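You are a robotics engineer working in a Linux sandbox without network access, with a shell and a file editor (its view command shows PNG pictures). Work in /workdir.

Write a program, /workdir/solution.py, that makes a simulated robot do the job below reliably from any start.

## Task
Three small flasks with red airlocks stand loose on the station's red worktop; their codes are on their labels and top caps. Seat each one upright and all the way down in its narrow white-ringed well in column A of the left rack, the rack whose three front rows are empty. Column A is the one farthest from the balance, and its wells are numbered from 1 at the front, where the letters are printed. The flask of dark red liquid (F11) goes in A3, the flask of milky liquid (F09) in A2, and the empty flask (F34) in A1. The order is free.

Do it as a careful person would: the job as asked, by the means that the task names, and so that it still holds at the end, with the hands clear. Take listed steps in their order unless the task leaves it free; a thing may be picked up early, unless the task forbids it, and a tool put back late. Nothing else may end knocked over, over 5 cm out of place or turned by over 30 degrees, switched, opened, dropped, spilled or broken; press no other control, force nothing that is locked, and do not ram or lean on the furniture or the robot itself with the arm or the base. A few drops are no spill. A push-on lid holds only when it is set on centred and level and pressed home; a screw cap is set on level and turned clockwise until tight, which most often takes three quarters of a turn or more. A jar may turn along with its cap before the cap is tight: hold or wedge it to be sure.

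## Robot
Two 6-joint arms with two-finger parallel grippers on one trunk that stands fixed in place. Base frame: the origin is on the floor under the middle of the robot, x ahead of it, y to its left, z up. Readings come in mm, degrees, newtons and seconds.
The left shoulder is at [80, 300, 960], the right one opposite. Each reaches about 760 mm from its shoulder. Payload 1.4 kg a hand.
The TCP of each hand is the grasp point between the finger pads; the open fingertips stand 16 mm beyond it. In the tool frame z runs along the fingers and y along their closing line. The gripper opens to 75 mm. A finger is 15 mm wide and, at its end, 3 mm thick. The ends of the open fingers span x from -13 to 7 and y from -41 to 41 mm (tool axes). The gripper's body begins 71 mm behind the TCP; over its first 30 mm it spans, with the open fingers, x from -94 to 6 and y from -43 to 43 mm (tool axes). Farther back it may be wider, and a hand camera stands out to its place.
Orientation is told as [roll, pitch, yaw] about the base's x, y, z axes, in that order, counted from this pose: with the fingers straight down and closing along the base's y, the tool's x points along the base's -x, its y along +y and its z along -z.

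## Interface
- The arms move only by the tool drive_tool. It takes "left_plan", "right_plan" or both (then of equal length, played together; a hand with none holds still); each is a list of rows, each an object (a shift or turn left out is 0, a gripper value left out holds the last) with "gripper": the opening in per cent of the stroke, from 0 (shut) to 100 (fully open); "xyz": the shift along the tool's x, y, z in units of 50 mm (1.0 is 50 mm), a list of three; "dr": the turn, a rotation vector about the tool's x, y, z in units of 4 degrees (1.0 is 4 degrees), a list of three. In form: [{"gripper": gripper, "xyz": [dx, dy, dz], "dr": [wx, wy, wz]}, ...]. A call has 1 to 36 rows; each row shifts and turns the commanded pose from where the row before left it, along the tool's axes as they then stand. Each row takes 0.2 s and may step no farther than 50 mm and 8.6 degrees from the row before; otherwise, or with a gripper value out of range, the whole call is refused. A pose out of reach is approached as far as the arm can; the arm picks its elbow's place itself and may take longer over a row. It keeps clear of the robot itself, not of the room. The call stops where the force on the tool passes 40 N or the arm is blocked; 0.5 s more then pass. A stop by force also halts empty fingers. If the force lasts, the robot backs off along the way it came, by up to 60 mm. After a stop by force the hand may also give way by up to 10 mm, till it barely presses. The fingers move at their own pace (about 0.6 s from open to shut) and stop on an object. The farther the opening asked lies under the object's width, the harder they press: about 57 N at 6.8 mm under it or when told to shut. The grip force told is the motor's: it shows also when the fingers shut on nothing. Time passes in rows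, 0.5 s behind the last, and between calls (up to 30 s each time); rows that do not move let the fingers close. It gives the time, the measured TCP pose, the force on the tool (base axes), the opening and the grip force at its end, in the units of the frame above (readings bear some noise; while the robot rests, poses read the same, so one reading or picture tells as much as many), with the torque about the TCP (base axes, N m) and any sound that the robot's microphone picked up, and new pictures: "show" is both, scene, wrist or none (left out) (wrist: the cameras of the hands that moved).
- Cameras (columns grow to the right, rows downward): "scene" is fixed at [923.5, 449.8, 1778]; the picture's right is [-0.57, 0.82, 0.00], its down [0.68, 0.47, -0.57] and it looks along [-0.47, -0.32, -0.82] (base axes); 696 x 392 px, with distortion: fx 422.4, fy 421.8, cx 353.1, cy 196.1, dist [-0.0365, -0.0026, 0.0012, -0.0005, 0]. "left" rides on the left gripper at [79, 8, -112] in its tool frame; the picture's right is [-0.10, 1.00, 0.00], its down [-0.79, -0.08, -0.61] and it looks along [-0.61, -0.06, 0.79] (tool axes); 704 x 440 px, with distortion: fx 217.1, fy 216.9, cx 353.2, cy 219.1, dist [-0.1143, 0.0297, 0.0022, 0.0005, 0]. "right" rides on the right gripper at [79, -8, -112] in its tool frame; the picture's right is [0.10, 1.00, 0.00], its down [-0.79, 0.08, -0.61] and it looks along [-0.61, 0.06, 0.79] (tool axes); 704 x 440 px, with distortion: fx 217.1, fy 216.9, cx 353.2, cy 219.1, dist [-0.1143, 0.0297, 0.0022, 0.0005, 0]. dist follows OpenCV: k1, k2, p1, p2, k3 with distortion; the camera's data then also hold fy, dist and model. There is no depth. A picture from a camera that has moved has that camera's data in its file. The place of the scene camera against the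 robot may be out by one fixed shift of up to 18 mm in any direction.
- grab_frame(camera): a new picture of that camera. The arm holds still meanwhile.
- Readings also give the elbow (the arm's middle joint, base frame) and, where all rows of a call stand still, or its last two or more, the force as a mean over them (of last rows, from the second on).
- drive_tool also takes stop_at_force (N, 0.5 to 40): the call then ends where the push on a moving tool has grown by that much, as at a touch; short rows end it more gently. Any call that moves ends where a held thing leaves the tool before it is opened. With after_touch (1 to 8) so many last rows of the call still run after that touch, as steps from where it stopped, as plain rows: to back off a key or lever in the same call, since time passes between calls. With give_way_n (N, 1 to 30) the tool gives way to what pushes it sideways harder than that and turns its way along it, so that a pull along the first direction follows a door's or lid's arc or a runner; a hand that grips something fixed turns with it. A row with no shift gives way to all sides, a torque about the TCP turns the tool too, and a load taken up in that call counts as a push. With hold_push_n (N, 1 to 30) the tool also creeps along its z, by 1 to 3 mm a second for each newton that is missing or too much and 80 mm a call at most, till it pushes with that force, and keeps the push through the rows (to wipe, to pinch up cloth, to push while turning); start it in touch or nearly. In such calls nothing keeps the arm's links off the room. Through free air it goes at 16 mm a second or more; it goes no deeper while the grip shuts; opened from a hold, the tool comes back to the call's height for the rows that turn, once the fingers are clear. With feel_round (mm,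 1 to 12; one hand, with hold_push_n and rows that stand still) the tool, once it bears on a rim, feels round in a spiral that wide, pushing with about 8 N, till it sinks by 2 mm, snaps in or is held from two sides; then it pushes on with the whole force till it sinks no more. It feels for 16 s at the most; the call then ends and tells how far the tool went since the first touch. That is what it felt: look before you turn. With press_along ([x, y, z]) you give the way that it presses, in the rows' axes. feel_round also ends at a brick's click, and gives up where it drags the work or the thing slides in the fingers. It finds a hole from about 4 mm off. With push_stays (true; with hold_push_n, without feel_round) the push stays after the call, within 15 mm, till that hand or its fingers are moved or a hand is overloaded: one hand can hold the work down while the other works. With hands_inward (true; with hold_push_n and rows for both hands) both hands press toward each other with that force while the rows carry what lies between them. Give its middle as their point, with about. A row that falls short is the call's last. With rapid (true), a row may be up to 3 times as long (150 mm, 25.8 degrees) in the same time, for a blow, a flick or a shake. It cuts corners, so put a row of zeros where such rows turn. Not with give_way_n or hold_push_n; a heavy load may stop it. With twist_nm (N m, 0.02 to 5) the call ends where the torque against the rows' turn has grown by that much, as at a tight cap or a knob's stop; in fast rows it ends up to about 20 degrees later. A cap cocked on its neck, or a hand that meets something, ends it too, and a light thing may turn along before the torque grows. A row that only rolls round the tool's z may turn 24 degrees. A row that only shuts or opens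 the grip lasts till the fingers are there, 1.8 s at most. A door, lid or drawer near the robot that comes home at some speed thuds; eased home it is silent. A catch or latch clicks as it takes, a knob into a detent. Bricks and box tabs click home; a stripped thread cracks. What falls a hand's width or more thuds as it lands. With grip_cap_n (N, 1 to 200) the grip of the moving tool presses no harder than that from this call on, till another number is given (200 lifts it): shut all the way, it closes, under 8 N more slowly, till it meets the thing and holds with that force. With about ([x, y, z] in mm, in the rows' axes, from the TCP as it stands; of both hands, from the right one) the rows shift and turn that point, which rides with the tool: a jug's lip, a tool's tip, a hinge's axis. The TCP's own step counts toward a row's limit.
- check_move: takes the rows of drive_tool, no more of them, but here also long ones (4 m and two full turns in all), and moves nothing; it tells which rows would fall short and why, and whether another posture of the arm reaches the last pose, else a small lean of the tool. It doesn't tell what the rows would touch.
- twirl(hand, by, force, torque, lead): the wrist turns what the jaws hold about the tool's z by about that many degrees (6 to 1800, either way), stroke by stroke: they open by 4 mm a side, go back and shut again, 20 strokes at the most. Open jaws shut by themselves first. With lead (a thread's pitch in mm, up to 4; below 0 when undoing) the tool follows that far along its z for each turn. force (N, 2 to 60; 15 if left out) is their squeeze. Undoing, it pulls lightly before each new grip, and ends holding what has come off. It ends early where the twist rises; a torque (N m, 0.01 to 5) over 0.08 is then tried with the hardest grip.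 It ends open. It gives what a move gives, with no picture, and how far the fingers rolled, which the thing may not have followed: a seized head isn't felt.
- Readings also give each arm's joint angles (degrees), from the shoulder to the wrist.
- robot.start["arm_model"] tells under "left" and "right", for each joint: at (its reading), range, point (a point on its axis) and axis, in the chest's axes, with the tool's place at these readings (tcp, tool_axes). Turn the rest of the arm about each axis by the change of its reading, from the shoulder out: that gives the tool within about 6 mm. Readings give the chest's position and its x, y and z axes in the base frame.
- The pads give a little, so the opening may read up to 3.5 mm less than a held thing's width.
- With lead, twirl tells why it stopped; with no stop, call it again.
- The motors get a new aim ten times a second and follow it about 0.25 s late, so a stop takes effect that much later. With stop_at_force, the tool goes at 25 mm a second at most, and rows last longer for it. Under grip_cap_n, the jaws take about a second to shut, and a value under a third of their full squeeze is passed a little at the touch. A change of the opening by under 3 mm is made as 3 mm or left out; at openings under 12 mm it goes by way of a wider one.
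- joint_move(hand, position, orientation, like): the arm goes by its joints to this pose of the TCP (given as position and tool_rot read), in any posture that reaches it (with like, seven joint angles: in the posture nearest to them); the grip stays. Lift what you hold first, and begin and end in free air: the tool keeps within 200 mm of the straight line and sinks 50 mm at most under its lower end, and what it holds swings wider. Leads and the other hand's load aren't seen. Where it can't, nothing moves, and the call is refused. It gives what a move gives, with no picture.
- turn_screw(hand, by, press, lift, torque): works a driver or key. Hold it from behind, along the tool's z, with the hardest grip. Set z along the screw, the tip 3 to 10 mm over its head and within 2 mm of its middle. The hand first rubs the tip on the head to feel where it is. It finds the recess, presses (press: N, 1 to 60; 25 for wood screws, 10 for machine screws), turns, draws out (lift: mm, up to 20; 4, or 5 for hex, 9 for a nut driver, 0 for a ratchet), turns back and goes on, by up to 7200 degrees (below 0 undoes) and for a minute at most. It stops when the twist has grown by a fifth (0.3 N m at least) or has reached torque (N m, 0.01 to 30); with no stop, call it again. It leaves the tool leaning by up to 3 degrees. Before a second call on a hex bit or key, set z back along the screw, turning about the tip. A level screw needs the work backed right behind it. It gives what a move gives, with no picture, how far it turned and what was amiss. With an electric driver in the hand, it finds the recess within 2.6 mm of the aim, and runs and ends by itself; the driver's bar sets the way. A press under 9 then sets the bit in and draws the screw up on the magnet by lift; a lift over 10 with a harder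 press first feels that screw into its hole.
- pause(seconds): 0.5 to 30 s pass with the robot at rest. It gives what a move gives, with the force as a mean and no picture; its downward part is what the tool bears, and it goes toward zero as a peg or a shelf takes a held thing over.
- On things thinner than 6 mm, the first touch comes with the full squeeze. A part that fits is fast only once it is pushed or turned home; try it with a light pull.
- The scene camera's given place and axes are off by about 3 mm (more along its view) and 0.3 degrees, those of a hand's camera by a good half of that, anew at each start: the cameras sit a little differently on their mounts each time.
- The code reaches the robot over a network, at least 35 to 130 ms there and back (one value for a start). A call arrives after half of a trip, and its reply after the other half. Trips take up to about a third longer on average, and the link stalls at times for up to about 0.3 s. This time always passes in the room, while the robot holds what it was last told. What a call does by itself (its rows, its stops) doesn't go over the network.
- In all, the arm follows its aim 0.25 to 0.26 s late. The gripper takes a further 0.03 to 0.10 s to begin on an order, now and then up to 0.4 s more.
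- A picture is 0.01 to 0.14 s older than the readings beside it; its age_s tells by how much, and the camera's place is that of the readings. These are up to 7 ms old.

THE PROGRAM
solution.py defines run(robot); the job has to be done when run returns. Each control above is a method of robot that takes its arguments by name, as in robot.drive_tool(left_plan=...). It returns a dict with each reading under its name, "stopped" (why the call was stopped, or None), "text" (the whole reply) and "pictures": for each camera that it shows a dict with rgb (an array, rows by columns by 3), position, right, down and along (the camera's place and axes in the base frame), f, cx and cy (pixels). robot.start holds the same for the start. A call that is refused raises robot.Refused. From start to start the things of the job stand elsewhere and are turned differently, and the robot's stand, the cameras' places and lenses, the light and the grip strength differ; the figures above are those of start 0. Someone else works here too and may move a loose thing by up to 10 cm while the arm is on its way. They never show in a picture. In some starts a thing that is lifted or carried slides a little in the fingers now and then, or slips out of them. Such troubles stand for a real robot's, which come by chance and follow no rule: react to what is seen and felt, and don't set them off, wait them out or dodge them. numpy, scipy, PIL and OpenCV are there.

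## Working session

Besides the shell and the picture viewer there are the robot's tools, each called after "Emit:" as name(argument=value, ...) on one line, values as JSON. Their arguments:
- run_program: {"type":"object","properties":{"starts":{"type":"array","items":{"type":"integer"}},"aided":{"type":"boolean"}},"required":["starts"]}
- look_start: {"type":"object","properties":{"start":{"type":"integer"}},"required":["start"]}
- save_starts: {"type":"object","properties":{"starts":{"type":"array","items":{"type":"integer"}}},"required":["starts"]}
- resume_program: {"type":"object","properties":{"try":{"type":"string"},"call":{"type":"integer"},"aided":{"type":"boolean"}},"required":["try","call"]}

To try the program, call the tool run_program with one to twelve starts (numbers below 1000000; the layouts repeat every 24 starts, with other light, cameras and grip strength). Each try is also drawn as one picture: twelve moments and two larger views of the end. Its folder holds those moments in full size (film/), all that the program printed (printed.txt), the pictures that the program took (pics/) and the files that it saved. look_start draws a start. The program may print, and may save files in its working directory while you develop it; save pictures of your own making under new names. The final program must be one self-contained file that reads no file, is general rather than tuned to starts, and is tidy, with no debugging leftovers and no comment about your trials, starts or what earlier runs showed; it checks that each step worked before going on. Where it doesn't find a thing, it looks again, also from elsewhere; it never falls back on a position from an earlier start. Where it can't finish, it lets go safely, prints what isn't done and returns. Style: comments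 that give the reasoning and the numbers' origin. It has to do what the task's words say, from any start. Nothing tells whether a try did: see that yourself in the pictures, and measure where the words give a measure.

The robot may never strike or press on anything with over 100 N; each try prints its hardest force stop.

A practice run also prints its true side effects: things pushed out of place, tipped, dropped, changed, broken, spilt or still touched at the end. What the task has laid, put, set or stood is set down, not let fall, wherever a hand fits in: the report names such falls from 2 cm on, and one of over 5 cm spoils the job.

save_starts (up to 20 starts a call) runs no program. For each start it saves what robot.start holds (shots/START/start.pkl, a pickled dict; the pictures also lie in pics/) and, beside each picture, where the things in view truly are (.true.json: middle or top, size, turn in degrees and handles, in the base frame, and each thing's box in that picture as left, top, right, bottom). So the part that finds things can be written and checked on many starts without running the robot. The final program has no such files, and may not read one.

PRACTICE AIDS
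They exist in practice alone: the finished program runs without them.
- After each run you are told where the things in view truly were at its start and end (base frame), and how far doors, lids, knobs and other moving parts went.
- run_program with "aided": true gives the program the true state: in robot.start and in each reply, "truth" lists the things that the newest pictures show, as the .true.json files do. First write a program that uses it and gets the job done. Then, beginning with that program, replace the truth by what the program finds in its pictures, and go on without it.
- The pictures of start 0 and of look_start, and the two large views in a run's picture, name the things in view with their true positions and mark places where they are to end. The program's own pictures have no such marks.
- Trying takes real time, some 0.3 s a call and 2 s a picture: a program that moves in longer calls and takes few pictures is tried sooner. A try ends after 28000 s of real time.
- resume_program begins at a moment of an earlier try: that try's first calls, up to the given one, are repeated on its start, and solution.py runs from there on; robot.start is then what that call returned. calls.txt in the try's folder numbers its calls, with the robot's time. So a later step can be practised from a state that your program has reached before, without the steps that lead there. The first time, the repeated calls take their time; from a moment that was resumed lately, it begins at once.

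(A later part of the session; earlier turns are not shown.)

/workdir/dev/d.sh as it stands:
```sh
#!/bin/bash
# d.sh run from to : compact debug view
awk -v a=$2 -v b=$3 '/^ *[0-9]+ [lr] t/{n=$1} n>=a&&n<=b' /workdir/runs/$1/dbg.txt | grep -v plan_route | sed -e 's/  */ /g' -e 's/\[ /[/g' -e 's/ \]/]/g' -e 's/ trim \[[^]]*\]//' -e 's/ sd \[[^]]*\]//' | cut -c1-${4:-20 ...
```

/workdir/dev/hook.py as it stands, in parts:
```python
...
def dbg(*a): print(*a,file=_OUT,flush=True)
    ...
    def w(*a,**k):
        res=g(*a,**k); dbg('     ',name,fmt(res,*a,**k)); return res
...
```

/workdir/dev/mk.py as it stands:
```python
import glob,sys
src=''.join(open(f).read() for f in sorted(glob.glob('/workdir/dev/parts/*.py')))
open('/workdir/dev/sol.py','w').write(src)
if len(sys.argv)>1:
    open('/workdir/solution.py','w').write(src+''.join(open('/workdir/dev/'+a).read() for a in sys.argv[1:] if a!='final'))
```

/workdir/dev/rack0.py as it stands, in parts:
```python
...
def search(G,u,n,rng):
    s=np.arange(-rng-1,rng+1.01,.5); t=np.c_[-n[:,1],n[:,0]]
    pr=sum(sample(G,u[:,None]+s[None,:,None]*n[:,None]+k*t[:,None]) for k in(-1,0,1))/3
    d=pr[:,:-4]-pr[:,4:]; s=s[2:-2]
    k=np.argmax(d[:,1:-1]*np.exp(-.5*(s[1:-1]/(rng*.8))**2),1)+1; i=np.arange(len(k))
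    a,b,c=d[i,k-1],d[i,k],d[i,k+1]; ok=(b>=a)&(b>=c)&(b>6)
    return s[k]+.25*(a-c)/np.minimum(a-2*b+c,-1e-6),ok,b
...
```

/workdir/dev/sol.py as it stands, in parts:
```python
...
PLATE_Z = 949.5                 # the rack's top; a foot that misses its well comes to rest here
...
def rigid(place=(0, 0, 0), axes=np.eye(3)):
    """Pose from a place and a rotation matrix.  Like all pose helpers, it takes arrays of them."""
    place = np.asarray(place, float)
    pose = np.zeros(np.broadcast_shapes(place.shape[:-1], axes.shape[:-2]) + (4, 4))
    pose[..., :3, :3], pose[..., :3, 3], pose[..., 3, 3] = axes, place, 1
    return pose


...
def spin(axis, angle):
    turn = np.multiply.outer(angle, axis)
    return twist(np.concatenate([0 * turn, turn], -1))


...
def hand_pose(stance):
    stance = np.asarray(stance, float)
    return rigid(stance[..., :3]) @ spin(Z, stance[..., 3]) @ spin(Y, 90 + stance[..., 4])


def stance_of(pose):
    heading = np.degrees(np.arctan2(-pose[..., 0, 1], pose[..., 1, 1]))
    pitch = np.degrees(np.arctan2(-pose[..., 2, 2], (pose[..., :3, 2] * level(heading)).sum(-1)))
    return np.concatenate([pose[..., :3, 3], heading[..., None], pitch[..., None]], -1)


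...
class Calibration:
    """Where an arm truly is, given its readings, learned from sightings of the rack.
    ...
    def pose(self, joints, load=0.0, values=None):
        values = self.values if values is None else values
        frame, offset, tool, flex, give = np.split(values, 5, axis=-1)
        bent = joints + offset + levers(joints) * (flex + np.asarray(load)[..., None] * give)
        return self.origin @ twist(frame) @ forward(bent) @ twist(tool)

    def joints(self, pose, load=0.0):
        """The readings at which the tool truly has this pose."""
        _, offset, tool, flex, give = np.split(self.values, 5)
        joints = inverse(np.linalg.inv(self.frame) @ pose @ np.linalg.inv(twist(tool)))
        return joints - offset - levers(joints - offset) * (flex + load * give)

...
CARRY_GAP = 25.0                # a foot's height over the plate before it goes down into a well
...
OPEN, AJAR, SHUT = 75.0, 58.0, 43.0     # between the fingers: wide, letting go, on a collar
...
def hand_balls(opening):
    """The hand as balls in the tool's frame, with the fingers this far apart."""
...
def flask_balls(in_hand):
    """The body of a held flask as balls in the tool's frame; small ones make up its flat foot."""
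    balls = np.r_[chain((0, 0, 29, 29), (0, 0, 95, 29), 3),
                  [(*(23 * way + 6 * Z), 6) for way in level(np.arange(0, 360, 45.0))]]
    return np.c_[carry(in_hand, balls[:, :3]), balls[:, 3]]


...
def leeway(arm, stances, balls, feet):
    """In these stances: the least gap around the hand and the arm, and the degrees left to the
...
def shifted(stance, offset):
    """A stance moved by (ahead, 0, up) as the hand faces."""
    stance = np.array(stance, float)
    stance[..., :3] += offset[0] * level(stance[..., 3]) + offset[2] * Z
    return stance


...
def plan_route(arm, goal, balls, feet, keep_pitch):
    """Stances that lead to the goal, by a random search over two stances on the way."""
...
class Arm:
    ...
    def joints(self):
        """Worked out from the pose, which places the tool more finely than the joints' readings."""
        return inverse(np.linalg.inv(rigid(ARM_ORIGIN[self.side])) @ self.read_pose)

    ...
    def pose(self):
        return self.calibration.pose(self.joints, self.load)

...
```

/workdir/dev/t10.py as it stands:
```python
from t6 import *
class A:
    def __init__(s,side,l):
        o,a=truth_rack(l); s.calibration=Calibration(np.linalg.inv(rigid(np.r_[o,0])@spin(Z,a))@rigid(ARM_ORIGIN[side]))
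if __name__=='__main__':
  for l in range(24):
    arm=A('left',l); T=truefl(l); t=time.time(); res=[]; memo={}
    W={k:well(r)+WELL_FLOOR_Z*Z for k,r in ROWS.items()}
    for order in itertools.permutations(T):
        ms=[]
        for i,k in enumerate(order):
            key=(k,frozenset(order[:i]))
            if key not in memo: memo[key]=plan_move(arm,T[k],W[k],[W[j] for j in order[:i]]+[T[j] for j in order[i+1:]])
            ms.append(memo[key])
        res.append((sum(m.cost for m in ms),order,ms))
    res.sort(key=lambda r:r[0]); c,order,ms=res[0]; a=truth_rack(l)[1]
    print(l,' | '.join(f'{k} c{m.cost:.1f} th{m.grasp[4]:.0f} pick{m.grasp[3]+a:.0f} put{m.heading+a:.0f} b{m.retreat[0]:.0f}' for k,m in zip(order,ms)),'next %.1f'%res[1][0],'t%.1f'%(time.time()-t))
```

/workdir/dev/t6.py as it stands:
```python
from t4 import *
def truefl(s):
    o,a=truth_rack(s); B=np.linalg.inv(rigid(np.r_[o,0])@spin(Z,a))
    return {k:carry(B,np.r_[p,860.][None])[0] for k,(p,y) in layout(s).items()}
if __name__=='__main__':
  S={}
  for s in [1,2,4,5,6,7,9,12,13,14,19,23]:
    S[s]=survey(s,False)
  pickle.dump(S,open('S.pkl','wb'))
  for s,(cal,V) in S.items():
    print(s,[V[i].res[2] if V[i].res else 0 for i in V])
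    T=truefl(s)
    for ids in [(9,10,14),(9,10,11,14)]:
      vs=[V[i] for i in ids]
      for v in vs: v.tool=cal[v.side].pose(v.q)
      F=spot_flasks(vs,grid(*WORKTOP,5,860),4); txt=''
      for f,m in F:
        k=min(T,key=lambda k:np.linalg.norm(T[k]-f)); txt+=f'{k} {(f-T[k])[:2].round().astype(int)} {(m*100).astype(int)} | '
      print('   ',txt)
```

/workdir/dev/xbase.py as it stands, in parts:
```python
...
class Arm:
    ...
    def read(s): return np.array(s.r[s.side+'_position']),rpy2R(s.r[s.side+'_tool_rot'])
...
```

View /workdir/dev/a.png

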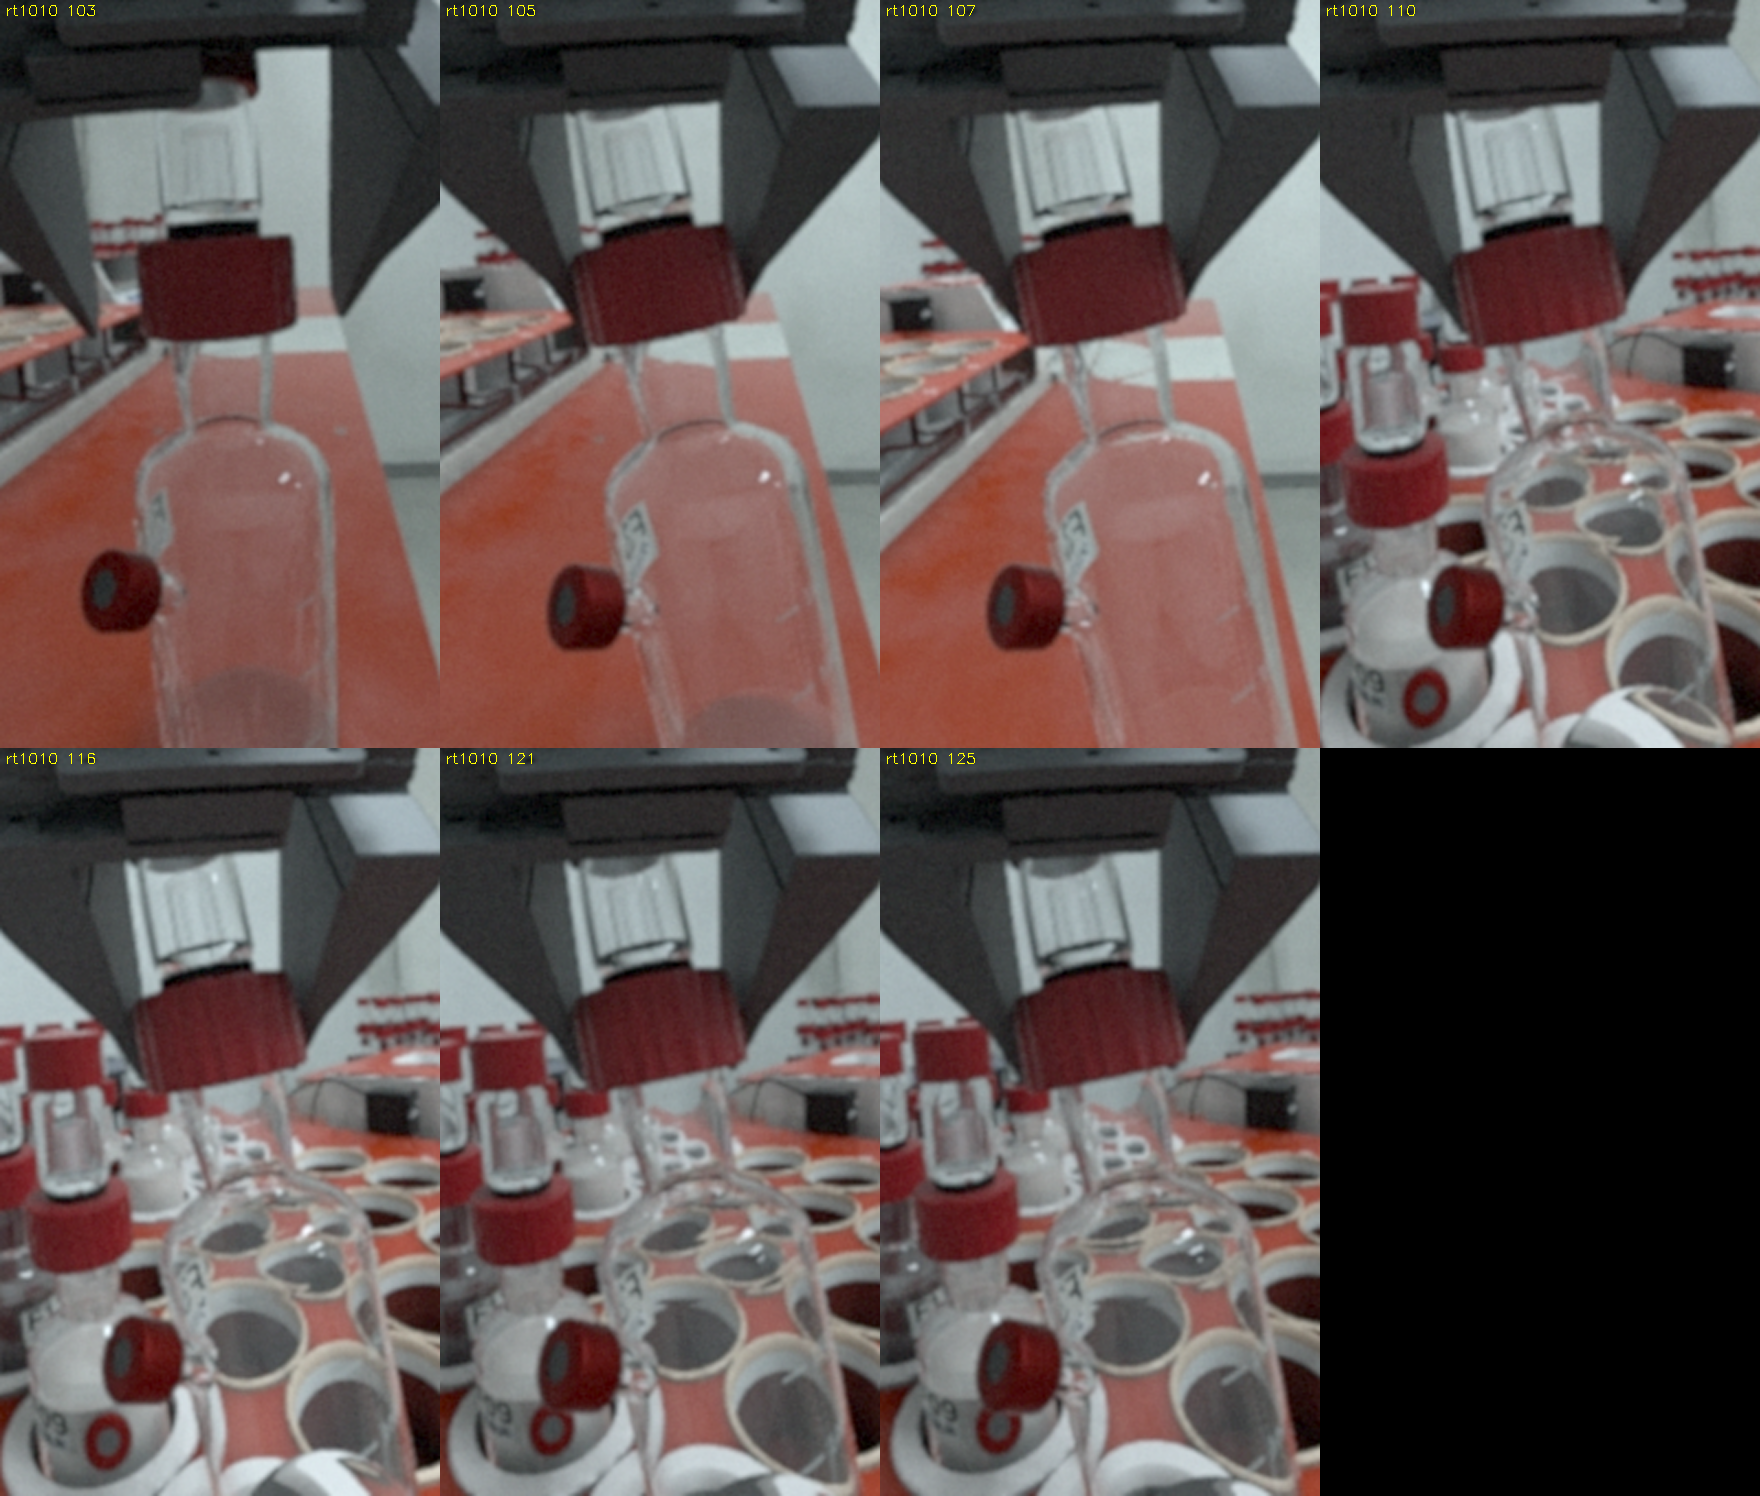

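```bash
cd /workdir; sed -n 98,110p runs/020_start1010/calls.txt | cut -c1-200; ls dev/x*.py dev/e*.py; cat dev/x4.py | head -60; python - <<'EOF'
import pickle
L=pickle.load(open('/workdir/runs/020_start1010/log.pkl','rb'))
for i in (36,69,102,103,104): print(i+1,L[i]['r']['text'],'\n')
EOF
```

```text
98 147.2 s drive_tool
99 148.0 s drive_tool
100 148.8 s drive_tool
101 150.7 s drive_tool
102 151.5 s drive_tool
103 152.2 s drive_tool
104 153.7 s drive_tool
105 154.5 s drive_tool
106 156.6 s drive_tool
107 157.3 s drive_tool
108 161.5 s drive_tool
109 162.3 s drive_tool
110 163.1 s drive_tool
dev/e1.py
dev/e2.py
dev/e3.py
dev/errs.py
dev/errs2.py
dev/errs3.py
dev/x1.py
dev/x2.py
dev/x3.py
dev/x4.py
dev/xbase.py
def run(robot):
    rec('start',robot.start)
    L=Arm(robot,'left'); Rr=Arm(robot,'right')
    try:
        Rr.go(Rr.p+[0,0,110]); Rr.go(polar('right',280,0,1200),toolR(0,45))
        L.go(L.p+[0,0,110],tag='up'); az=np.degrees(np.arctan2(L.p[1]-300,L.p[0]-60))
        L.go(polar('left',260,az,1200),toolR(0,48),tag='hi')
        for r,az,z,th,y in [(280,40,1200,45,0),(260,20,1170,35,10),(520,20,1180,22,0)]:
            Rr.go(polar('right',r,az,z),toolR(az+y,th),tag='v',show='wrist',hold=1)
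        Rr.go(polar('right',280,-15,1200),toolR(-15,45))
        for r,az,z,th,y in [(260,0,1200,48,0),(260,-35,1200,48,0),(420,-35,1200,38,0),(560,-35,1190,22,25),(600,12,1170,15,-28),(520,7,1150,30,-20),(440,0,1140,40,0),(280,-25,1160,35,0)]:
            L.go(polar('left',r,az,z),toolR(az+y,th),tag='v',show='wrist',hold=1)
    finally: save()
37 time_s: 53.7
left_position: [548.6, -59.4, 1030.4]
left_tool_rot: [11.3, -67.0, -84.0]
left_ft_force: [2.2, -0.1, 1.7]
left_mean force: [0.39, 0.16, 0.96]
left_wrist_torque: [0.11, 0.05, 0.03]
left_width: 42.7
left_gripper_force: 52.9
left_joint angles: [27.6, 38.0, 0.0, 65.0, 17.1, 50.0, -25.2]
left_elbow: [222.1, 216.0, 1168.0]
right_position: [317.5, -299.8, 1203.5]
right_tool_rot: [0.1, -42.4, -0.1]
right_ft_force: [-0.2, 0.5, -0.5]
right_mean force: [0.1, -0.06, -0.64]
right_wrist_torque: [0.01, -0.04, -0.01]
right_width: 74.9
right_gripper_force: 0.1
right_joint angles: [0.1, -12.1, 0.0, 66.2, 83.5, 90.1, 0.1]
right_elbow: [25.1, -300.2, 1217.9]
left joints allow a turn about the tool's z of: [90.0, -140.0]
chest position: [0.1, -0.1, 960.1]
chest axes: [[1.0, 0.0, 0.0], [0.0, 1.0, 0.0], [0.0, 0.0, 1.0]] 

70 time_s: 105.3
left_position: [431.8, -8.2, 1032.4]
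left_tool_rot: [-0.5, -59.8, -26.0]
left_ft_force: [0.2, -1.5, 0.7]
left_mean force: [0.85, -1.14, 1.18]
left_wrist_torque: [0.04, 0.06, 0.02]
left_width: 42.2
left_gripper_force: 52.9
left_joint angles: [43.9, 6.9, 0.0, 103.6, 10.8, 104.9, 9.2]
left_elbow: [97.0, 263.9, 1221.9]
right_position: [317.0, -299.9, 1203.9]
right_tool_rot: [0.1, -42.5, -0.1]
right_ft_force: [-0.4, -0.4, 0.2]
right_mean force: [0.36, -0.05, 0.07]
right_wrist_torque: [0.01, -0.04, -0.01]
right_width: 74.9
right_gripper_force: 0.1
right_joint angles: [0.1, -12.2, 0.0, 66.1, 83.5, 90.1, 0.1]
right_elbow: [24.0, -300.1, 1218.0]
left joints allow a turn about the tool's z of: [130.0, -110.0]
chest position: [0.1, -0.1, 960.1]
chest axes: [[1.0, 0.0, 0.0], [0.0, 1.0, 0.0], [0.0, 0.0, 1.0]] 

103 time_s: 152.2
left_position: [294.8, 142.9, 1029.8]
left_tool_rot: [1.6, -54.2, -30.9]
left_ft_force: [1.1, -0.8, 0.5]
left_mean force: [0.64, -0.96, -0.64]
left_wrist_torque: [-0.02, -0.06, 0.01]
left_width: 74.9
left_gripper_force: 0.0
left_joint angles: [37.0, -36.1, 0.0, 132.3, 29.9, 96.5, 3.6]
left_elbow: [-48.0, 382.0, 1173.0]
right_position: [316.8, -299.6, 1204.0]
right_tool_rot: [0.1, -42.5, 0.0]
right_ft_force: [-0.4, -0.1, -1.2]
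right_mean force: [-0.03, -0.3, -0.12]
right_wrist_torque: [0.0, 0.01, -0.01]
right_width: 74.9
right_gripper_force: 0.1
right_joint angles: [0.2, -12.2, 0.0, 66.1, 83.6, 90.1, 0.1]
right_elbow: [24.0, -300.1, 1218.0]
left joints allow a turn about the tool's z of: [130.0, -120.0]
chest position: [0.1, -0.1, 960.1]
chest axes: [[1.0, 0.0, 0.0], [0.0, 1.0, 0.0], [0.0, 0.0, 1.0]] 

104 time_s: 153.7
left_position: [296.1, 141.4, 1032.1]
left_tool_rot: [1.5, -54.9, -30.9]
left_ft_force: [1.3, -0.4, 0.4]
left_mean force: [1.34, -0.72, 0.93]
left_wrist_torque: [-0.08, -0.04, 0.04]
left_width: 43.2
left_gripper_force: 53.0
left_joint angles: [37.2, -36.2, 0.0, 132.3, 29.3, 96.7, 3.7]
left_elbow: [-48.0, 382.0, 1173.0]
right_position: [316.8, -299.6, 1204.0]
right_tool_rot: [0.1, -42.5, 0.0]
right_ft_force: [-0.5, 0.3, -0.3]
right_mean force: [0.05, 0.08, -0.06]
right_wrist_torque: [0.05, 0.0, 0.01]
right_width: 74.9
right_gripper_force: 0.0
right_joint angles: [0.2, -12.2, 0.0, 66.1, 83.6, 90.1, 0.1]
right_elbow: [24.0, -300.1, 1218.0]
left joints allow a turn about the tool's z of: [130.0, -120.0]
chest position: [0.1, -0.1, 960.1]
chest axes: [[1.0, 0.0, 0.0], [0.0, 1.0, 0.0], [0.0, 0.0, 1.0]] 

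105 time_s: 154.5
left_position: [296.1, 141.4, 1032.1]
left_tool_rot: [1.5, -54.9, -30.9]
left_ft_force: [1.5, -1.4, -0.2]
left_mean force: [1.21, -1.0, 0.51]
left_wrist_torque: [-0.04, -0.02, 0.05]
left_width: 43.2
left_gripper_force: 52.7
left_joint angles: [37.2, -36.2, 0.0, 132.3, 29.3, 96.7, 3.7]
left_elbow: [-48.0, 382.0, 1173.0]
right_position: [316.8, -299.6, 1204.0]
right_tool_rot: [0.1, -42.5, 0.0]
right_ft_force: [-0.4, -0.8, -0.4]
right_mean force: [0.15, -0.26, 0.04]
right_wrist_torque: [-0.02, -0.01, 0.04]
right_width: 74.9
right_gripper_force: 0.0
right_joint angles: [0.2, -12.2, 0.0, 66.1, 83.6, 90.1, 0.1]
right_elbow: [24.0, -300.1, 1218.0]
left joints allow a turn about the tool's z of: [130.0, -120.0]
chest position: [0.1, -0.1, 960.1]
chest axes: [[1.0, 0.0, 0.0], [0.0, 1.0, 0.0], [0.0, 0.0, 1.0]] 
```

```bash
cd /workdir; python - <<'EOF'
import glob,re
for f in sorted(glob.glob('runs/01[6-9]*/dbg.txt')):
    L=open(f).read().split('\n'); out=[]; last=''
    for l in L:
        if re.match(r' *\d+ [lr] t',l): last=l
        if 'TRUE-model' in l and 'take/check_hold' in last:
            t=re.search(r'tilt \[([^]]*)\]',l).group(1).split(); p=re.search(r' p([\d.]+)',last).group(1); w=re.search(r' w([\d.]+)',last).group(1)
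            out.append(f'p{float(p):.0f} w{w} ({t[0]},{t[1]})')
    print(f[5:-8],' | '.join(out[1::2]))
EOF
python - <<'EOF'
import pickle
L=pickle.load(open('/workdir/runs/019_start1000/log.pkl','rb'))
for e in L:
    if e['tag'].endswith('take/check_hold'):
        t=e['r']['truth']; 
        for x in t:
            if x['name'] in('small fermentation flask','airlock','vent cap') and x['centre'][0]<560: print(x)
        break
EOF
```

```text
016_start2 p25 w42.5 (-0.1,0.1) | p34 w42.2 (-0.3,0.1) | p40 w42.5 (0.5,0.1)
016_start3 p25 w42.4 (-0.2,0.5) | p35 w42.8 (0.2,-0.3) | p40 w42.6 (-0.5,0.)
016_start4 p35 w42.9 (-0.1,0.1) | p16 w42.9 (1.,-0.1)
016_start5 p25 w42.5 (0.3,-0.2) | p35 w42.7 (0.3,-0.3) | p40 w42.7 (-0.3,-0.7)
016_start6 p21 w42.6 (1.4,0.8) | p30 w42.3 (0.2,-0.1)
016_start7 p20 w42.4 (0.7,-0.3) | p35 w42.2 (0.4,-0.3) | p40 w42.4 (-0.2,0.)
016_start8 p15 w42.5 (0.5,0.) | p40 w42.7 (0.4,-0.1) | p30 w42.5 (0.3,-0.4)
016_start9 p10 w42.4 (0.5,0.3) | p35 w42.4 (0.5,0.1) | p40 w42.0 (0.1,-0.1)
017_start13 p15 w42.6 (-0.1,-1.2) | p25 w42.3 (-0.4,-0.1) | p35 w42.3 (0.5,-0.7) | p40 w42.0 (0.3,0.)
017_start21 p20 w43.0 (-0.1,-0.3) | p25 w42.5 (-0.3,-0.3) | p35 w42.2 (-0.1,-0.7) | p40 w42.0 (-0.8,-0.1)
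017_start4 p40 w42.9 (0.3,0.3) | p20 w43.2 (0.4,0.6) | p35 w42.9 (-0.1,0.7) | p40 w42.9 (0.3,0.3)
017_start6 p21 w42.3 (1.3,0.3) | p30 w42.6 (0.2,-0.1) | p40 w42.6 (-0.7,0.2)
018_start10 p15 w42.4 (0.8,-0.6) | p30 w42.7 (1.,-0.6) | p40 w42.6 (-0.1,-0.3)
018_start11 p20 w42.1 (1.,0.7) | p35 w42.7 (0.2,0.5) | p40 w42.4 (0.1,0.2)
018_start12 p25 w42.6 (0.8,-0.7) | p35 w42.9 (0.3,0.2) | p40 w42.3 (-0.,1.)
018_start14 p16 w42.4 (1.3,-0.5) | p30 w42.4 (0.1,-1.) | p40 w42.9 (-0.1,-0.5)
018_start15 p25 w42.8 (-0.3,0.2) | p35 w42.5 (0.5,-0.2) | p40 w42.8 (-0.,0.3)
018_start16 p25 w42.9 (0.7,-0.6) | p35 w42.9 (-0.1,0.2) | p40 w42.5 (-0.2,0.1)
018_start17 p25 w42.6 (0.5,0.2) | p34 w42.8 (0.3,-1.) | p40 w42.9 (-0.5,-0.)
018_start18 p25 w42.2 (0.4,-0.2) | p35 w42.2 (0.1,0.) | p40 w42.2 (-0.3,0.)
019_start1000 p26 w42.9 (0.8,-0.) | p35 w42.9 (0.1,-0.1) | p40 w42.9 (-0.2,-0.8)
019_start1001 p25 w42.9 (0.5,0.8) | p35 w42.9 (0.6,0.1) | p40 w42.9 (0.3,0.3)
019_start1002 p25 w42.9 (0.5,0.4) | p35 w42.4 (-0.1,-0.5) | p40 w42.6 (-0.8,0.3)
019_start1003 p20 w42.7 (0.8,0.1) | p35 w42.1 (0.2,-0.) | p40 w42.4 (-0.6,0.1)
019_start1004 p20 w42.6 (-0.4,-0.7) | p35 w42.9 (-0.4,-0.5) | p40 w42.4 (-0.1,-0.9)
019_start1005 p20 w42.7 (-0.1,-0.3) | p24 w42.8 (-0.3,-0.3) | p35 w42.7 (0.5,-0.1) | p40 w42.1 (-0.6,-0.4)
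{'name': 'small fermentation flask', 'centre': [494.0, -15.0, 939.0], 'size': [58.0, 80.0, 159.0], 'yaw': -43.0, 'tilt': 0, 'foot_top_z': [860.0, 1019.0]}
{'name': 'small fermentation flask', 'centre': [545.0, 96.0, 939.0], 'size': [58.0, 80.0, 159.0], 'yaw': -88.0, 'tilt': 0, 'foot_top_z': [860.0, 1019.0]}
{'name': 'small fermentation flask', 'centre': [287.0, 144.0, 939.0], 'size': [58.0, 80.0, 159.0], 'yaw': 38.0, 'tilt': 0, 'foot_top_z': [860.0, 1019.0]}
{'name': 'airlock', 'centre': [502.0, -7.0, 1041.0], 'size': [44.0, 44.0, 84.0], 'yaw': -43.0, 'tilt': 0, 'foot_top_z': [999.0, 1083.0]}
{'name': 'vent cap', 'centre': [502.0, -7.0, 1077.0], 'size': [32.0, 32.0, 22.0], 'yaw': -43.0, 'tilt': 0, 'foot_top_z': [1066.0, 1088.0]}
{'name': 'airlock', 'centre': [556.0, 97.0, 1044.0], 'size': [44.0, 44.0, 89.0], 'yaw': -88.0, 'tilt': 0, 'foot_top_z': [999.0, 1089.0]}
{'name': 'vent cap', 'centre': [556.0, 97.0, 1082.0], 'size': [32.0, 32.0, 22.0], 'yaw': -88.0, 'tilt': 0, 'foot_top_z': [1071.0, 1093.0]}
```

```bash
cd /workdir; cp solution.py dev/solution_020.py; cat > solution.py <<'EOF'
import numpy as np
S={"xyz":[0,0,0]}
def show(r,tag):
    t=r.get('truth') or []
    near=[x for x in t if x['name'] in('small fermentation flask','airlock','vent cap') and x['centre'][0]<400]
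    print(tag,r['time_s'],r['left_position'],r['left_width'],r['left_gripper_force'],[(x['name'][:3],x['centre'],x['yaw'],x['tilt']) for x in near])
def run(robot):
    show(robot.start,'start')
    for k in range(3):
        r=robot.drive_tool(left_plan=[{"gripper":0},S],show='wrist'); show(r,'shut')
        r=robot.drive_tool(left_plan=[{"gripper":100},S],show='wrist'); show(r,'open')
EOF
```

```text
(no output)
```

Emit:
resume_program(try="020_start1010", call=103, aided=true)

```text
start 1010: the program ran to its end; ended at 161 s after 6 calls; force stops 0; side effects: spare small1/vent is still touched; picture: runs/021_start1010/film.png
truly, at the start (base frame, mm): small fermentation flask middle [543.0, -49.0, 939.0], turned -64.0 degrees; small fermentation flask middle [424.0, 9.0, 939.0], turned -109.0 degrees; small fermentation flask middle [291.0, 165.0, 939.0], turned -165.0 degrees; left coolant valve middle [416.0, 390.0, 890.0], turned to 0.0 degrees (shut 0.0, open 90.0); airlock middle [294.0, 154.0, 1041.0], turned -165.0 degrees; left rack cable middle [500.0, 433.0, 907.0]; airlock middle [553.0, -44.0, 1041.0], turned -64.0 degrees; airlock middle [435.0, 5.0, 1044.0], turned -109.0 degrees; vent cap middle [553.0, -44.0, 1077.0], turned -64.0 degrees; vent cap middle [435.0, 5.0, 1082.0], turned -109.0 degrees
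truly, at the end (base frame, mm): small fermentation flask middle [667.0, 419.0, 972.0], turned 22.0 degrees; small fermentation flask middle [588.0, 365.0, 972.0], turned -73.0 degrees; small fermentation flask middle [288.0, 161.0, 941.0], turned -175.0 degrees; left rack well A1 top [533.0, 304.0, 893.0], turned -45.0 degrees; airlock middle [290.0, 147.0, 1042.0], turned -175.0 degrees; vent cap middle [290.0, 146.0, 1077.0], turned -175.0 degrees; left coolant valve middle [416.0, 390.0, 890.0], turned to 0.0 degrees (shut 0.0, open 90.0); left rack cable middle [500.0, 433.0, 907.0]; airlock middle [599.0, 368.0, 1077.0], turned -73.0 degrees; vent cap middle [599.0, 368.0, 1115.0], turned -73.0 degrees
truly, parts that move: left coolant valve turns from 0 (shut) to 90 (open) degrees: 0 at the start, 0 to 0 on the way, 0 at the end; balance tare key slides from 0 (shut) to 2 (open) mm: -0 at the start, -0 to -0 on the way, -0 at the end; balance power key slides from 0 (shut) to 2 (open) mm: -0 at the start, -0 to -0 on the way, -0 at the end
start 152.2 [294.8, 143.1, 1029.9] 74.9 0.0 [('sma', [291.0, 165.0, 939.0], -165.0, 0), ('air', [294.0, 154.0, 1041.0], -165.0, 0), ('ven', [294.0, 154.0, 1076.0], -165.0, 0)]
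shut 153.9 [296.1, 141.1, 1032.2] 43.2 52.7 [('sma', [283.0, 159.0, 942.0], -174.0, 8), ('air', [297.0, 157.0, 1043.0], -174.0, 8)]
open 155.1 [295.0, 143.1, 1030.3] 74.9 0.1 [('sma', [279.0, 153.0, 941.0], -174.0, 3), ('air', [286.0, 142.0, 1042.0], -174.0, 3), ('ven', [288.0, 142.0, 1077.0], -174.0, 3)]
shut 156.5 [294.6, 142.7, 1030.6] 42.7 53.0 [('sma', [288.0, 163.0, 941.0], -177.0, 4), ('air', [295.0, 156.0, 1042.0], -177.0, 4)]
open 158.1 [294.9, 143.1, 1030.6] 74.6 0.0 [('sma', [285.0, 159.0, 941.0], -177.0, 2), ('air', [288.0, 145.0, 1042.0], -177.0, 2), ('ven', [289.0, 145.0, 1077.0], -177.0, 2)]
shut 159.4 [294.8, 142.7, 1030.7] 42.2 53.2 [('sma', [289.0, 165.0, 941.0], -178.0, 3), ('air', [295.0, 156.0, 1042.0], -178.0, 3)]
open 160.6 [294.7, 142.7, 1030.7] 74.9 0.1 [('sma', [288.0, 161.0, 941.0], -175.0, 2), ('air', [290.0, 147.0, 1042.0], -175.0, 2), ('ven', [290.0, 146.0, 1077.0], -175.0, 2)]
```

```bash
cd /workdir; cat > solution.py <<'EOF'
import numpy as np
S={"xyz":[0,0,0]}
def show(r,tag):
    t=r.get('truth') or []
    near=[x for x in t if x['name'] in('small fermentation flask','airlock','vent cap') and x['centre'][0]<400]
    print(tag,r['time_s'],r['left_position'],r['left_width'],r['left_gripper_force'],[(x['name'][:3],x['centre'],x['yaw'],x['tilt']) for x in near])
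def run(robot):
    show(robot.start,'start')
    for w in (68,62,56,52,48,44,40,0):
        r=robot.drive_tool(left_plan=[{"gripper":w/.75},S],show='both'); show(r,w)
EOF
```

```text
(no output)
```

Emit:
resume_program(try="020_start1010", call=103, aided=true)

```text
start 1010: the program ran to its end; ended at 161 s after 8 calls; force stops 0; side effects: spare small1/cap is still touched; picture: runs/022_start1010/film.png
truly, at the start (base frame, mm): small fermentation flask middle [543.0, -49.0, 939.0], turned -64.0 degrees; small fermentation flask middle [424.0, 9.0, 939.0], turned -109.0 degrees; small fermentation flask middle [291.0, 165.0, 939.0], turned -165.0 degrees; left coolant valve middle [416.0, 390.0, 890.0], turned to 0.0 degrees (shut 0.0, open 90.0); airlock middle [294.0, 154.0, 1041.0], turned -165.0 degrees; left rack cable middle [500.0, 433.0, 907.0]; airlock middle [553.0, -44.0, 1041.0], turned -64.0 degrees; airlock middle [435.0, 5.0, 1044.0], turned -109.0 degrees; vent cap middle [553.0, -44.0, 1077.0], turned -64.0 degrees; vent cap middle [435.0, 5.0, 1082.0], turned -109.0 degrees
truly, at the end (base frame, mm): small fermentation flask middle [667.0, 419.0, 972.0], turned 22.0 degrees; small fermentation flask middle [588.0, 365.0, 972.0], turned -73.0 degrees; small fermentation flask middle [291.0, 165.0, 939.0], turned -165.0 degrees; left rack well A1 top [533.0, 304.0, 893.0], turned -45.0 degrees; airlock middle [294.0, 154.0, 1041.0], turned -165.0 degrees; vent cap middle [294.0, 154.0, 1076.0], turned -165.0 degrees; left coolant valve middle [416.0, 390.0, 890.0], turned to 0.0 degrees (shut 0.0, open 90.0); left rack cable middle [500.0, 433.0, 907.0]; airlock middle [599.0, 368.0, 1077.0], turned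 -73.0 degrees; vent cap middle [599.0, 368.0, 1115.0], turned -73.0 degrees
truly, parts that move: left coolant valve turns from 0 (shut) to 90 (open) degrees: 0 at the start, 0 to 0 on the way, 0 at the end
start 152.2 [294.8, 143.1, 1029.9] 74.9 0.0 [('sma', [291.0, 165.0, 939.0], -165.0, 0), ('air', [294.0, 154.0, 1041.0], -165.0, 0), ('ven', [294.0, 154.0, 1076.0], -165.0, 0)]
68 153.2 [295.2, 142.7, 1030.4] 67.9 0.2 [('sma', [292.0, 166.0, 940.0], -165.0, 1), ('air', [296.0, 156.0, 1041.0], -165.0, 1), ('ven', [296.0, 156.0, 1076.0], -165.0, 1)]
62 154.2 [295.5, 142.6, 1030.9] 61.9 0.0 [('sma', [291.0, 165.0, 939.0], -165.0, 0), ('air', [294.0, 154.0, 1041.0], -165.0, 0), ('ven', [294.0, 154.0, 1076.0], -165.0, 0)]
56 155.2 [294.7, 142.9, 1030.2] 55.9 0.0 [('sma', [291.0, 165.0, 939.0], -165.0, 0), ('air', [294.0, 154.0, 1041.0], -165.0, 0), ('ven', [294.0, 154.0, 1076.0], -165.0, 0)]
52 156.3 [294.7, 142.9, 1030.4] 52.1 0.0 [('sma', [291.0, 165.0, 939.0], -165.0, 0), ('air', [294.0, 154.0, 1041.0], -165.0, 0), ('ven', [294.0, 154.0, 1076.0], -165.0, 0)]
48 157.5 [294.6, 142.9, 1030.5] 48.0 0.1 [('sma', [291.0, 165.0, 939.0], -165.0, 0), ('air', [294.0, 154.0, 1041.0], -165.0, 0), ('ven', [294.0, 154.0, 1076.0], -165.0, 0)]
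44 158.5 [294.6, 142.9, 1030.5] 43.9 0.0 [('sma', [291.0, 165.0, 939.0], -165.0, 0), ('air', [294.0, 154.0, 1041.0], -165.0, 0), ('ven', [294.0, 154.0, 1076.0], -165.0, 0)]
40 159.6 [294.7, 143.0, 1030.5] 42.7 20.7 [('sma', [291.0, 165.0, 939.0], -165.0, 0), ('air', [294.0, 154.0, 1041.0], -165.0, 0), ('ven', [294.0, 154.0, 1076.0], -165.0, 0)]
0 160.8 [294.4, 142.7, 1030.4] 42.2 50.8 [('sma', [291.0, 165.0, 939.0], -165.0, 0), ('air', [294.0, 154.0, 1041.0], -165.0, 0), ('ven', [294.0, 154.0, 1076.0], -165.0, 0)]
```

```bash
cd /workdir; cat runs/020_start1012/printed.txt | head -20; dev/d.sh 020_start1012 18 60 210 | grep -v "^ rack"| grep -v "/travel n1 "; cat dev/t15.py; cat dev/t14.py | head -40
```

```text
no free way for the hand
Traceback (most recent call last):
  File "solution.py", line 1131, in run
    if not self.step(code):
           ~~~~~~~~~^^^^^^
  File "solution.py", line 1113, in step
    self.insert(move)
    ~~~~~~~~~~~^^^^^^
  File "solution.py", line 1066, in insert
    self.travel(self.holding(mouth - 3 * ahead + CARRY_GAP * Z, move.heading))
    ~~~~~~~~~~~^^^^^^^^^^^^^^^^^^^^^^^^^^^^^^^^^^^^^^^^^^^^^^^^^^^^^^^^^^^^^^^
  File "solution.py", line 909, in travel
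    self.arm.move(*plan_route(self.arm, goal, balls, self.feet(self.held), bool(self.held)))
                   ~~~~~~~~~~^^^^^^^^^^^^^^^^^^^^^^^^^^^^^^^^^^^^^^^^^^^^^^^^^^^^^^^^^^^^^^
  File "solution.py", line 1217, in w
    res=g(*a,**k); dbg('     ',name,fmt(res,*a,**k)); return res
  File "solution.py", line 664, in plan_route
    raise Trouble("no free way for the hand")
<run_path>.Trouble: no free way for the hand

 18 l t31 step/survey/travel n13 at [-387.7 23.8 1160.4] h-51 p34.7 miss [-1.2 0.1 -0.5] lag 2 e [-0. 0.1 -0.2 0.5 0.3 -0.1] w75.1
 21 l t33 step/survey n1 at [-388.1 23. 1160.8] h-51 p34.5 miss [-0.8 -0.7 -0.1] lag 1 e [-0.1 0.1 -0.2 0.2 0.3 0.] w75.1
 spot_flasks [([-240.0, -212.0, 860.0], [63.0, 58.0]), ([-268.0, -308.0, 860.0], [0.0, 55.0]), ([-244.0, 68.0, 860.0], [0.0, 36.0])]
 body_colour [0.4300000071525574, 0.8199999928474426]
 body_colour [-0.6299999952316284, 0.46000000834465027]
 plan_look [-254.0, 184.0, 1177.0, -68.0, 36.0]
 22 l t36 step/survey/travel n11 at [-254.3 186.2 1176.4] h-68 p35.6 miss [-2.4 1.1 -0.7] lag 2 e [0. -0.8 0.5 -0.2 -0.7 -0.2] w75.1
 25 l t39 step/survey n1 at [-254.9 183.4 1175.8] h-68 p35.9 miss [-0. -0.5 -1.3] lag 2 e [-0.8 -0.3 0.5 -0.3 -0.7 -0.3] w75.1
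 spot_flasks [([-244.0, -216.0, 860.0], [63.0, 54.0, 54.0]), ([-272.0, -308.0, 860.0], [0.0, 54.0, 52.0]), ([-264.0, 76.0, 860.0], [0.0, 0.0, 44.0])]
 body_colour [0.41999998688697815, 0.8199999928474426]
 body_colour [-0.6499999761581421, 0.4000000059604645]
 body_colour None
 plan_look [-406.0, 54.0, 1152.0, -57.0, 30.0]
 26 l t42 step/survey/travel n13 at [-405.4 53.5 1151.] h-57 p30.9 miss [1.3 0.1 -1.1] lag 2 e [0.6 -0. 0.1 -0.5 0.8 0.8] w75.1
 28 l t44 step/survey n1 at [-405.3 53.5 1151.1] h-57 p30.9 miss [1.3 0.2 -1.1] lag 2 e [0.6 -0.1 0.2 -0.5 0.8 0.8] w75.1
 spot_flasks [([-240.0, -212.0, 860.0], [63.0, 58.0, 49.0, 47.0]), ([-272.0, -308.0, 860.0], [0.0, 54.0, 52.0, 51.0]), ([-268.0, 76.0, 860.0], [0.0, 0.0, 43.0, 55.0])]
 body_colour [0.44999998807907104, 0.8100000023841858]
 body_colour [-0.6200000047683716, 0.5]
 body_colour None
 PLAN F11 (np.float64(8.0), 'left', [-272.0, -308.0, 1012.0, -53.0, 20.0], [178.0, 0.0, 893.0], -31)
 29 l t48 step/take/travel n15 at [-299.4 -269.1 1119.5] h-53 p20.0 miss [-2.5 1.5 1.9] lag 6 e [-0.1 -0.8 0.8 0.1 -0.2 -0.3] w75.1
 32 l t51 step/take n1 at [-300.1 -271. 1118.5] h-53 p20.0 miss [-1.4 -0.1 0.9] lag 2 e [-0.1 -0.4 0.4 -0.1 -0.1 -0.3] w75.1
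 spot_flasks [([-260.0, -326.0, 860.0], [55.0])]
 measure_flask [-266.8 -313.7 859.3] change [-13.9 2. -0.7 0. 0. -0.] share 0.37
 33 l t53 step/take n6 at [-279.7 -294.2 1065.7] h-53 p19.8 miss [-0.8 1.4 1.3] lag 10 e [0. -0.6 1. -0.5 -0.1 -0.1] w75.1
 34 l t53 step/take n1 at [-281. -294.4 1068.4] h-53 p19.6 miss [-1.5 0.3 4.] lag 4 e [-0.1 -0.5 0.3 -0.1 -0.4 -0.3] w75.1
 35 l t54 step/take n1 at [-280.3 -294.4 1068.] h-53 p19.7 miss [-1. 0.9 3.6] lag 4 e [-0. -0.4 0.2 0. -0.3 -0.2] w75.1
 36 l t55 step/take n1 at [-279.9 -294.5 1067.9] h-53 p19.7 miss [-0.8 1.1 3.5] lag 4 e [-0. -0.4 0.2 -0. -0.2 -0.2] w75.1
 measure_flask [-267.1 -314.4 858.6] change [0.4 -0.7 -0.7 0. 0. -0.] share 0.40
 37 l t57 step/take n6 at [-267.7 -314.5 1012.5] h-53 p19.8 miss [-0.3 -0.5 1.4] lag 11 e [-0.1 -0.1 0.1 -0.1 -0. 0.] w75.1
 38 l t58 step/take n1 at [-268. -314.3 1012.7] h-53 p19.9 miss [-0.7 -0.6 1.5] lag 4 e [-0.1 -0.1 -0.2 0.2 -0.1 -0.1] w75.1
 39 l t58 step/take n1 at [-267.7 -314.3 1012.9] h-53 p19.9 miss [-0.5 -0.3 1.7] lag 4 e [-0.1 -0.1 -0.2 0.2 -0.1 -0.1] w75.1
 40 l t59 step/take n1 at [-267.7 -314.3 1012.9] h-53 p19.9 miss [-0.5 -0.3 1.8] lag 4 e [-0.1 -0.1 -0.2 0.2 -0.1 -0.1] w75.1
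 measure_flask [-267.6 -313.7 857.3] change [-0.9 0. -1.3 0. 0. -0.] share 0.44
 41 l t61 step/take n2 at [-267.9 -314.9 1013.9] h-53 p19.8 miss [-0.1 -0.9 2.7] lag 4 e [-0.1 0.1 -0.7 0.5 -0.3 -0.2] w43.0
 42 l t61 step/take/check_hold n1 at [-268.7 -314.5 857.3] h-53 p19.8 miss [0.3 -1.3 2.7] lag 4 e [-0.1 0.1 -0.7 0.5 -0.3 -0.2] w43.0
 measure_flask [-268.9 -314.7 857.3] change [0. -0.3 -0. 0. 0. 0.] share 0.31
 43 l t63 step/take n7 at [-270. -314.4 892.7] h-53 p20.3 miss [-0.6 -1.9 -2.] lag 33 e [0. 0.5 -0.7 0.5 0.5 -0.1] w43.0
 44 l t64 step/take/check_hold n1 at [-269.9 -314.3 892.4] h-53 p20.3 miss [-0.6 -1.8 -2.3] lag 33 e [0. 0.5 -0.7 0.5 0.4 -0.1] w43.0
 measure_flask [-269.9 -314.3 892.8] change [0. -0. 0.4 0. 0. 0.] share 0.33
 45 l t68 recover n1 at [-269.7 -314.3 892.8] h-53 p20.3 miss [-0.5 -1.7 -2.3] lag 33 e [0. 0.5 -0.7 0.5 0.4 -0.1] w43.0
Traceback (most recent call last):
 File "solution.py", line 1131, in run
 if not self.step(code):
 ~~~~~~~~~^^^^^^
 File "solution.py", line 1113, in step
 self.insert(move)
 ~~~~~~~~~~~^^^^^^
 File "solution.py", line 1066, in insert
 self.travel(self.holding(mouth - 3 * ahead + CARRY_GAP * Z, move.heading))
 ~~~~~~~~~~~^^^^^^^^^^^^^^^^^^^^^^^^^^^^^^^^^^^^^^^^^^^^^^^^^^^^^^^^^^^^^^^
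 File "solution.py", line 909, in travel
 File "solution.py", line 1217, in w
 res=g(*a,**k); dbg(' ',name,fmt(res,*a,**k)); return res
<run_path>.Trouble: no free way for the hand

During handling of the above exception, another exception occurred:

Traceback (most recent call last):
 File "solution.py", line 1232, in run
 try: _run(robot)
 ~~~~^^^^^^^
 File "solution.py", line 1141, in run
 Job(robot).run()
 ~~~~~~~~~~~~~~^^
 File "solution.py", line 1135, in run
 self.recover()
 ~~~~~~~~~~~~^^
 File "solution.py", line 1122, in recover
 raise SystemError("held")
SystemError: held

# Job.plan on all layouts
from t10 import *
class B(A):
    post=Arm.post
for l in range(24):
    J=Job.__new__(Job); J.left=B('left',l); J.right=B('right',l); J.left.side='left'; J.right.side='right'; J.loose=truefl(l); J.seated={}; out=[]; t=time.time()
    for code in ('F11','F09','F34'):
        for _ in range(4):
            k,m=J.plan(code)
            if m is None: out.append(f'{code} imp'); break
            out.append(f'{m.arm.side[0]} {k} c{m.cost:.1f} th{m.grasp[4]:.0f}'+(f' ->{m.goal[:2]}' if m.goal[2]==TABLE_Z else ''))
            if m.goal[2]==TABLE_Z: J.loose[k]=m.goal
            else: J.seated[k]=m.goal; del J.loose[k]; break
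    print(l,' | '.join(out),'t%.0f'%(time.time()-t))
# route planner on all layouts, all orders that are feasible
from t10 import *
class B(A):
    post=Arm.post
for l in map(int,sys.argv[1:]):
    arm=B('left',l); arm.side='left'; T=truefl(l); W={k:well(r)+WELL_FLOOR_Z*Z for k,r in ROWS.items()}; out=[]
    for order in (('F11','F09','F34'),('F09','F11','F34'),('F09','F34','F11')):
        for i,k in enumerate(order):
            others=[W[j] for j in order[:i]]+[T[j] for j in order[i+1:]]
            m=plan_move(arm,T[k],W[k],others)
            if m.cost>=IMPOSSIBLE: out.append(f'{k}:imp'); continue
            ih=spin(Y,-90-m.grasp[4])@rigid(-GRIP_HEIGHT*Z); arm.stance=shifted(m.grasp,LIFT*Z)
            g=stance_of(rigid(np.r_[W[k][:2],PLATE_Z+CARRY_GAP])@spin(Z,m.heading)@np.linalg.inv(ih)); balls=np.r_[hand_balls(SHUT),flask_balls(ih)]
            t=time.time()
            try:
                r=plan_route(arm,g,balls,others,True,0); c=np.array([arm.stance,*r]); gp,mg=leeway(arm,np.linspace(c[:-1],c[1:],60),balls,others)
                out.append(f'{k}:c{m.cost:.0f} g{gp.min():.0f} m{mg.min():.0f} z{c[:,2].max():.0f} t{time.time()-t:.0f}')
            except Trouble: out.append(f'{k}:FAIL')
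        out.append('|')
    print(l,*out)
```

```bash
cd /workdir; cat dev/t10.py | head -40; cat > dev/t18.py <<'EOF'
from t10 import *
import pickle
L=pickle.load(open('../runs/020_start1012/log.pkl','rb')); e=L[43]
arm=A('left',4); arm.calibration=Calibration(e['origin']); arm.calibration.values=e['values']
arm.stance=stance_of(arm.calibration.pose(e['aim'],3.3)); ih=e['ih']
print(truefl(4),arm.stance)
others=[np.array([-240,-212,860.]),np.array([-268,76,860.])]
g=stance_of(rigid([175,2,PLATE_Z+CARRY_GAP])@spin(Z,-31)@np.linalg.inv(ih)); balls=np.r_[hand_balls(SHUT),flask_balls(ih)]
print(g,leeway(arm,np.array([arm.stance,g]),balls,others))
for off in [(0,0,u) for u in range(0,300,40)]+[(-b,0,0) for b in range(0,240,40)]:
    s=shifted(arm.stance,off); print(off,np.round(leeway(arm,s,balls,others),1),arm.calibration.joints(hand_pose(s)).round())
for k in range(4):
    t=time.time()
    try: print(plan_route(arm,g,balls,others,True),time.time()-t)
    except Trouble as x: print(x,time.time()-t)
EOF
cd dev; python mk.py; python t18.py
```

```text
from t6 import *
class A:
    def __init__(s,side,l):
        o,a=truth_rack(l); s.calibration=Calibration(np.linalg.inv(rigid(np.r_[o,0])@spin(Z,a))@rigid(ARM_ORIGIN[side]))
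if __name__=='__main__':
  for l in range(24):
    arm=A('left',l); T=truefl(l); t=time.time(); res=[]; memo={}
    W={k:well(r)+WELL_FLOOR_Z*Z for k,r in ROWS.items()}
    for order in itertools.permutations(T):
        ms=[]
        for i,k in enumerate(order):
            key=(k,frozenset(order[:i]))
            if key not in memo: memo[key]=plan_move(arm,T[k],W[k],[W[j] for j in order[:i]]+[T[j] for j in order[i+1:]])
            ms.append(memo[key])
        res.append((sum(m.cost for m in ms),order,ms))
    res.sort(key=lambda r:r[0]); c,order,ms=res[0]; a=truth_rack(l)[1]
    print(l,' | '.join(f'{k} c{m.cost:.1f} th{m.grasp[4]:.0f} pick{m.grasp[3]+a:.0f} put{m.heading+a:.0f} b{m.retreat[0]:.0f}' for k,m in zip(order,ms)),'next %.1f'%res[1][0],'t%.1f'%(time.time()-t))
{'F34': array([-263. ,   78.1,  860. ]), 'F11': array([-267.3, -313.7,  860. ]), 'F09': array([-241.8, -213.3,  860. ])} [-267.1 -314.4 1051.3  -52.9   20. ]
[ 175.8    1.9 1131.1  -31.    19.8] (array([23.9, 25. ]), array([ 6.7, 20. ]))
(0, 0, 0) [23.9  6.7] [-46.  51.  40.  25. -34. -11.]
(0, 0, 40) [ 23.4 -20.3] [-46.  60.  13.  43. -34. -11.]
(0, 0, 80) [ 27.3 -20.3] [-46.  56.  13.  47. -34. -11.]
(0, 0, 120) [ 34.2 -20.3] [-46.  53.  13.  50. -34. -11.]
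(0, 0, 160) [ 42.4 -20.3] [-46.  50.  13.  53. -34. -11.]
(0, 0, 200) [ 51.  -20.3] [-46.  47.  13.  56. -34. -11.]
(0, 0, 240) [ 59.7 -20.3] [-46.  44.  13.  59. -34. -11.]
(0, 0, 280) [ 68.  -20.3] [-46.  42.  13.  61. -34. -11.]
(0, 0, 0) [23.9  6.7] [-46.  51.  40.  25. -34. -11.]
(-40, 0, 0) [ 6.1 25.6] [-49.  40.  59.  18. -37. -13.]
(-80, 0, 0) [ 4.1 30.5] [-52.  32.  72.  15. -39. -15.]
(-120, 0, 0) [19.5 27.4] [-55.  25.  81.  14. -43. -17.]
(-160, 0, 0) [34.6 23.9] [-59.  20.  89.  14. -46. -20.]
(-200, 0, 0) [34.6 20.1] [-64.  15.  94.  16. -50. -24.]
no free way for the hand 3.1781184673309326
[array([-409.6, -222.7, 1155.1,  -59.1,   20. ]), array([ 112.2,  114. , 1232.1,  -51.5,   19.8]), array([ 175.8,    1.9, 1131.1,  -31. ,   19.8])] 0.6434633731842041
[array([-450.3, -244.9, 1145.8,  -73. ,   20. ]), array([  24.2,   66.3, 1212.5,  -11.2,   19.8]), array([ 175.8,    1.9, 1131.1,  -31. ,   19.8])] 2.576556921005249
no free way for the hand 3.2613792419433594
```

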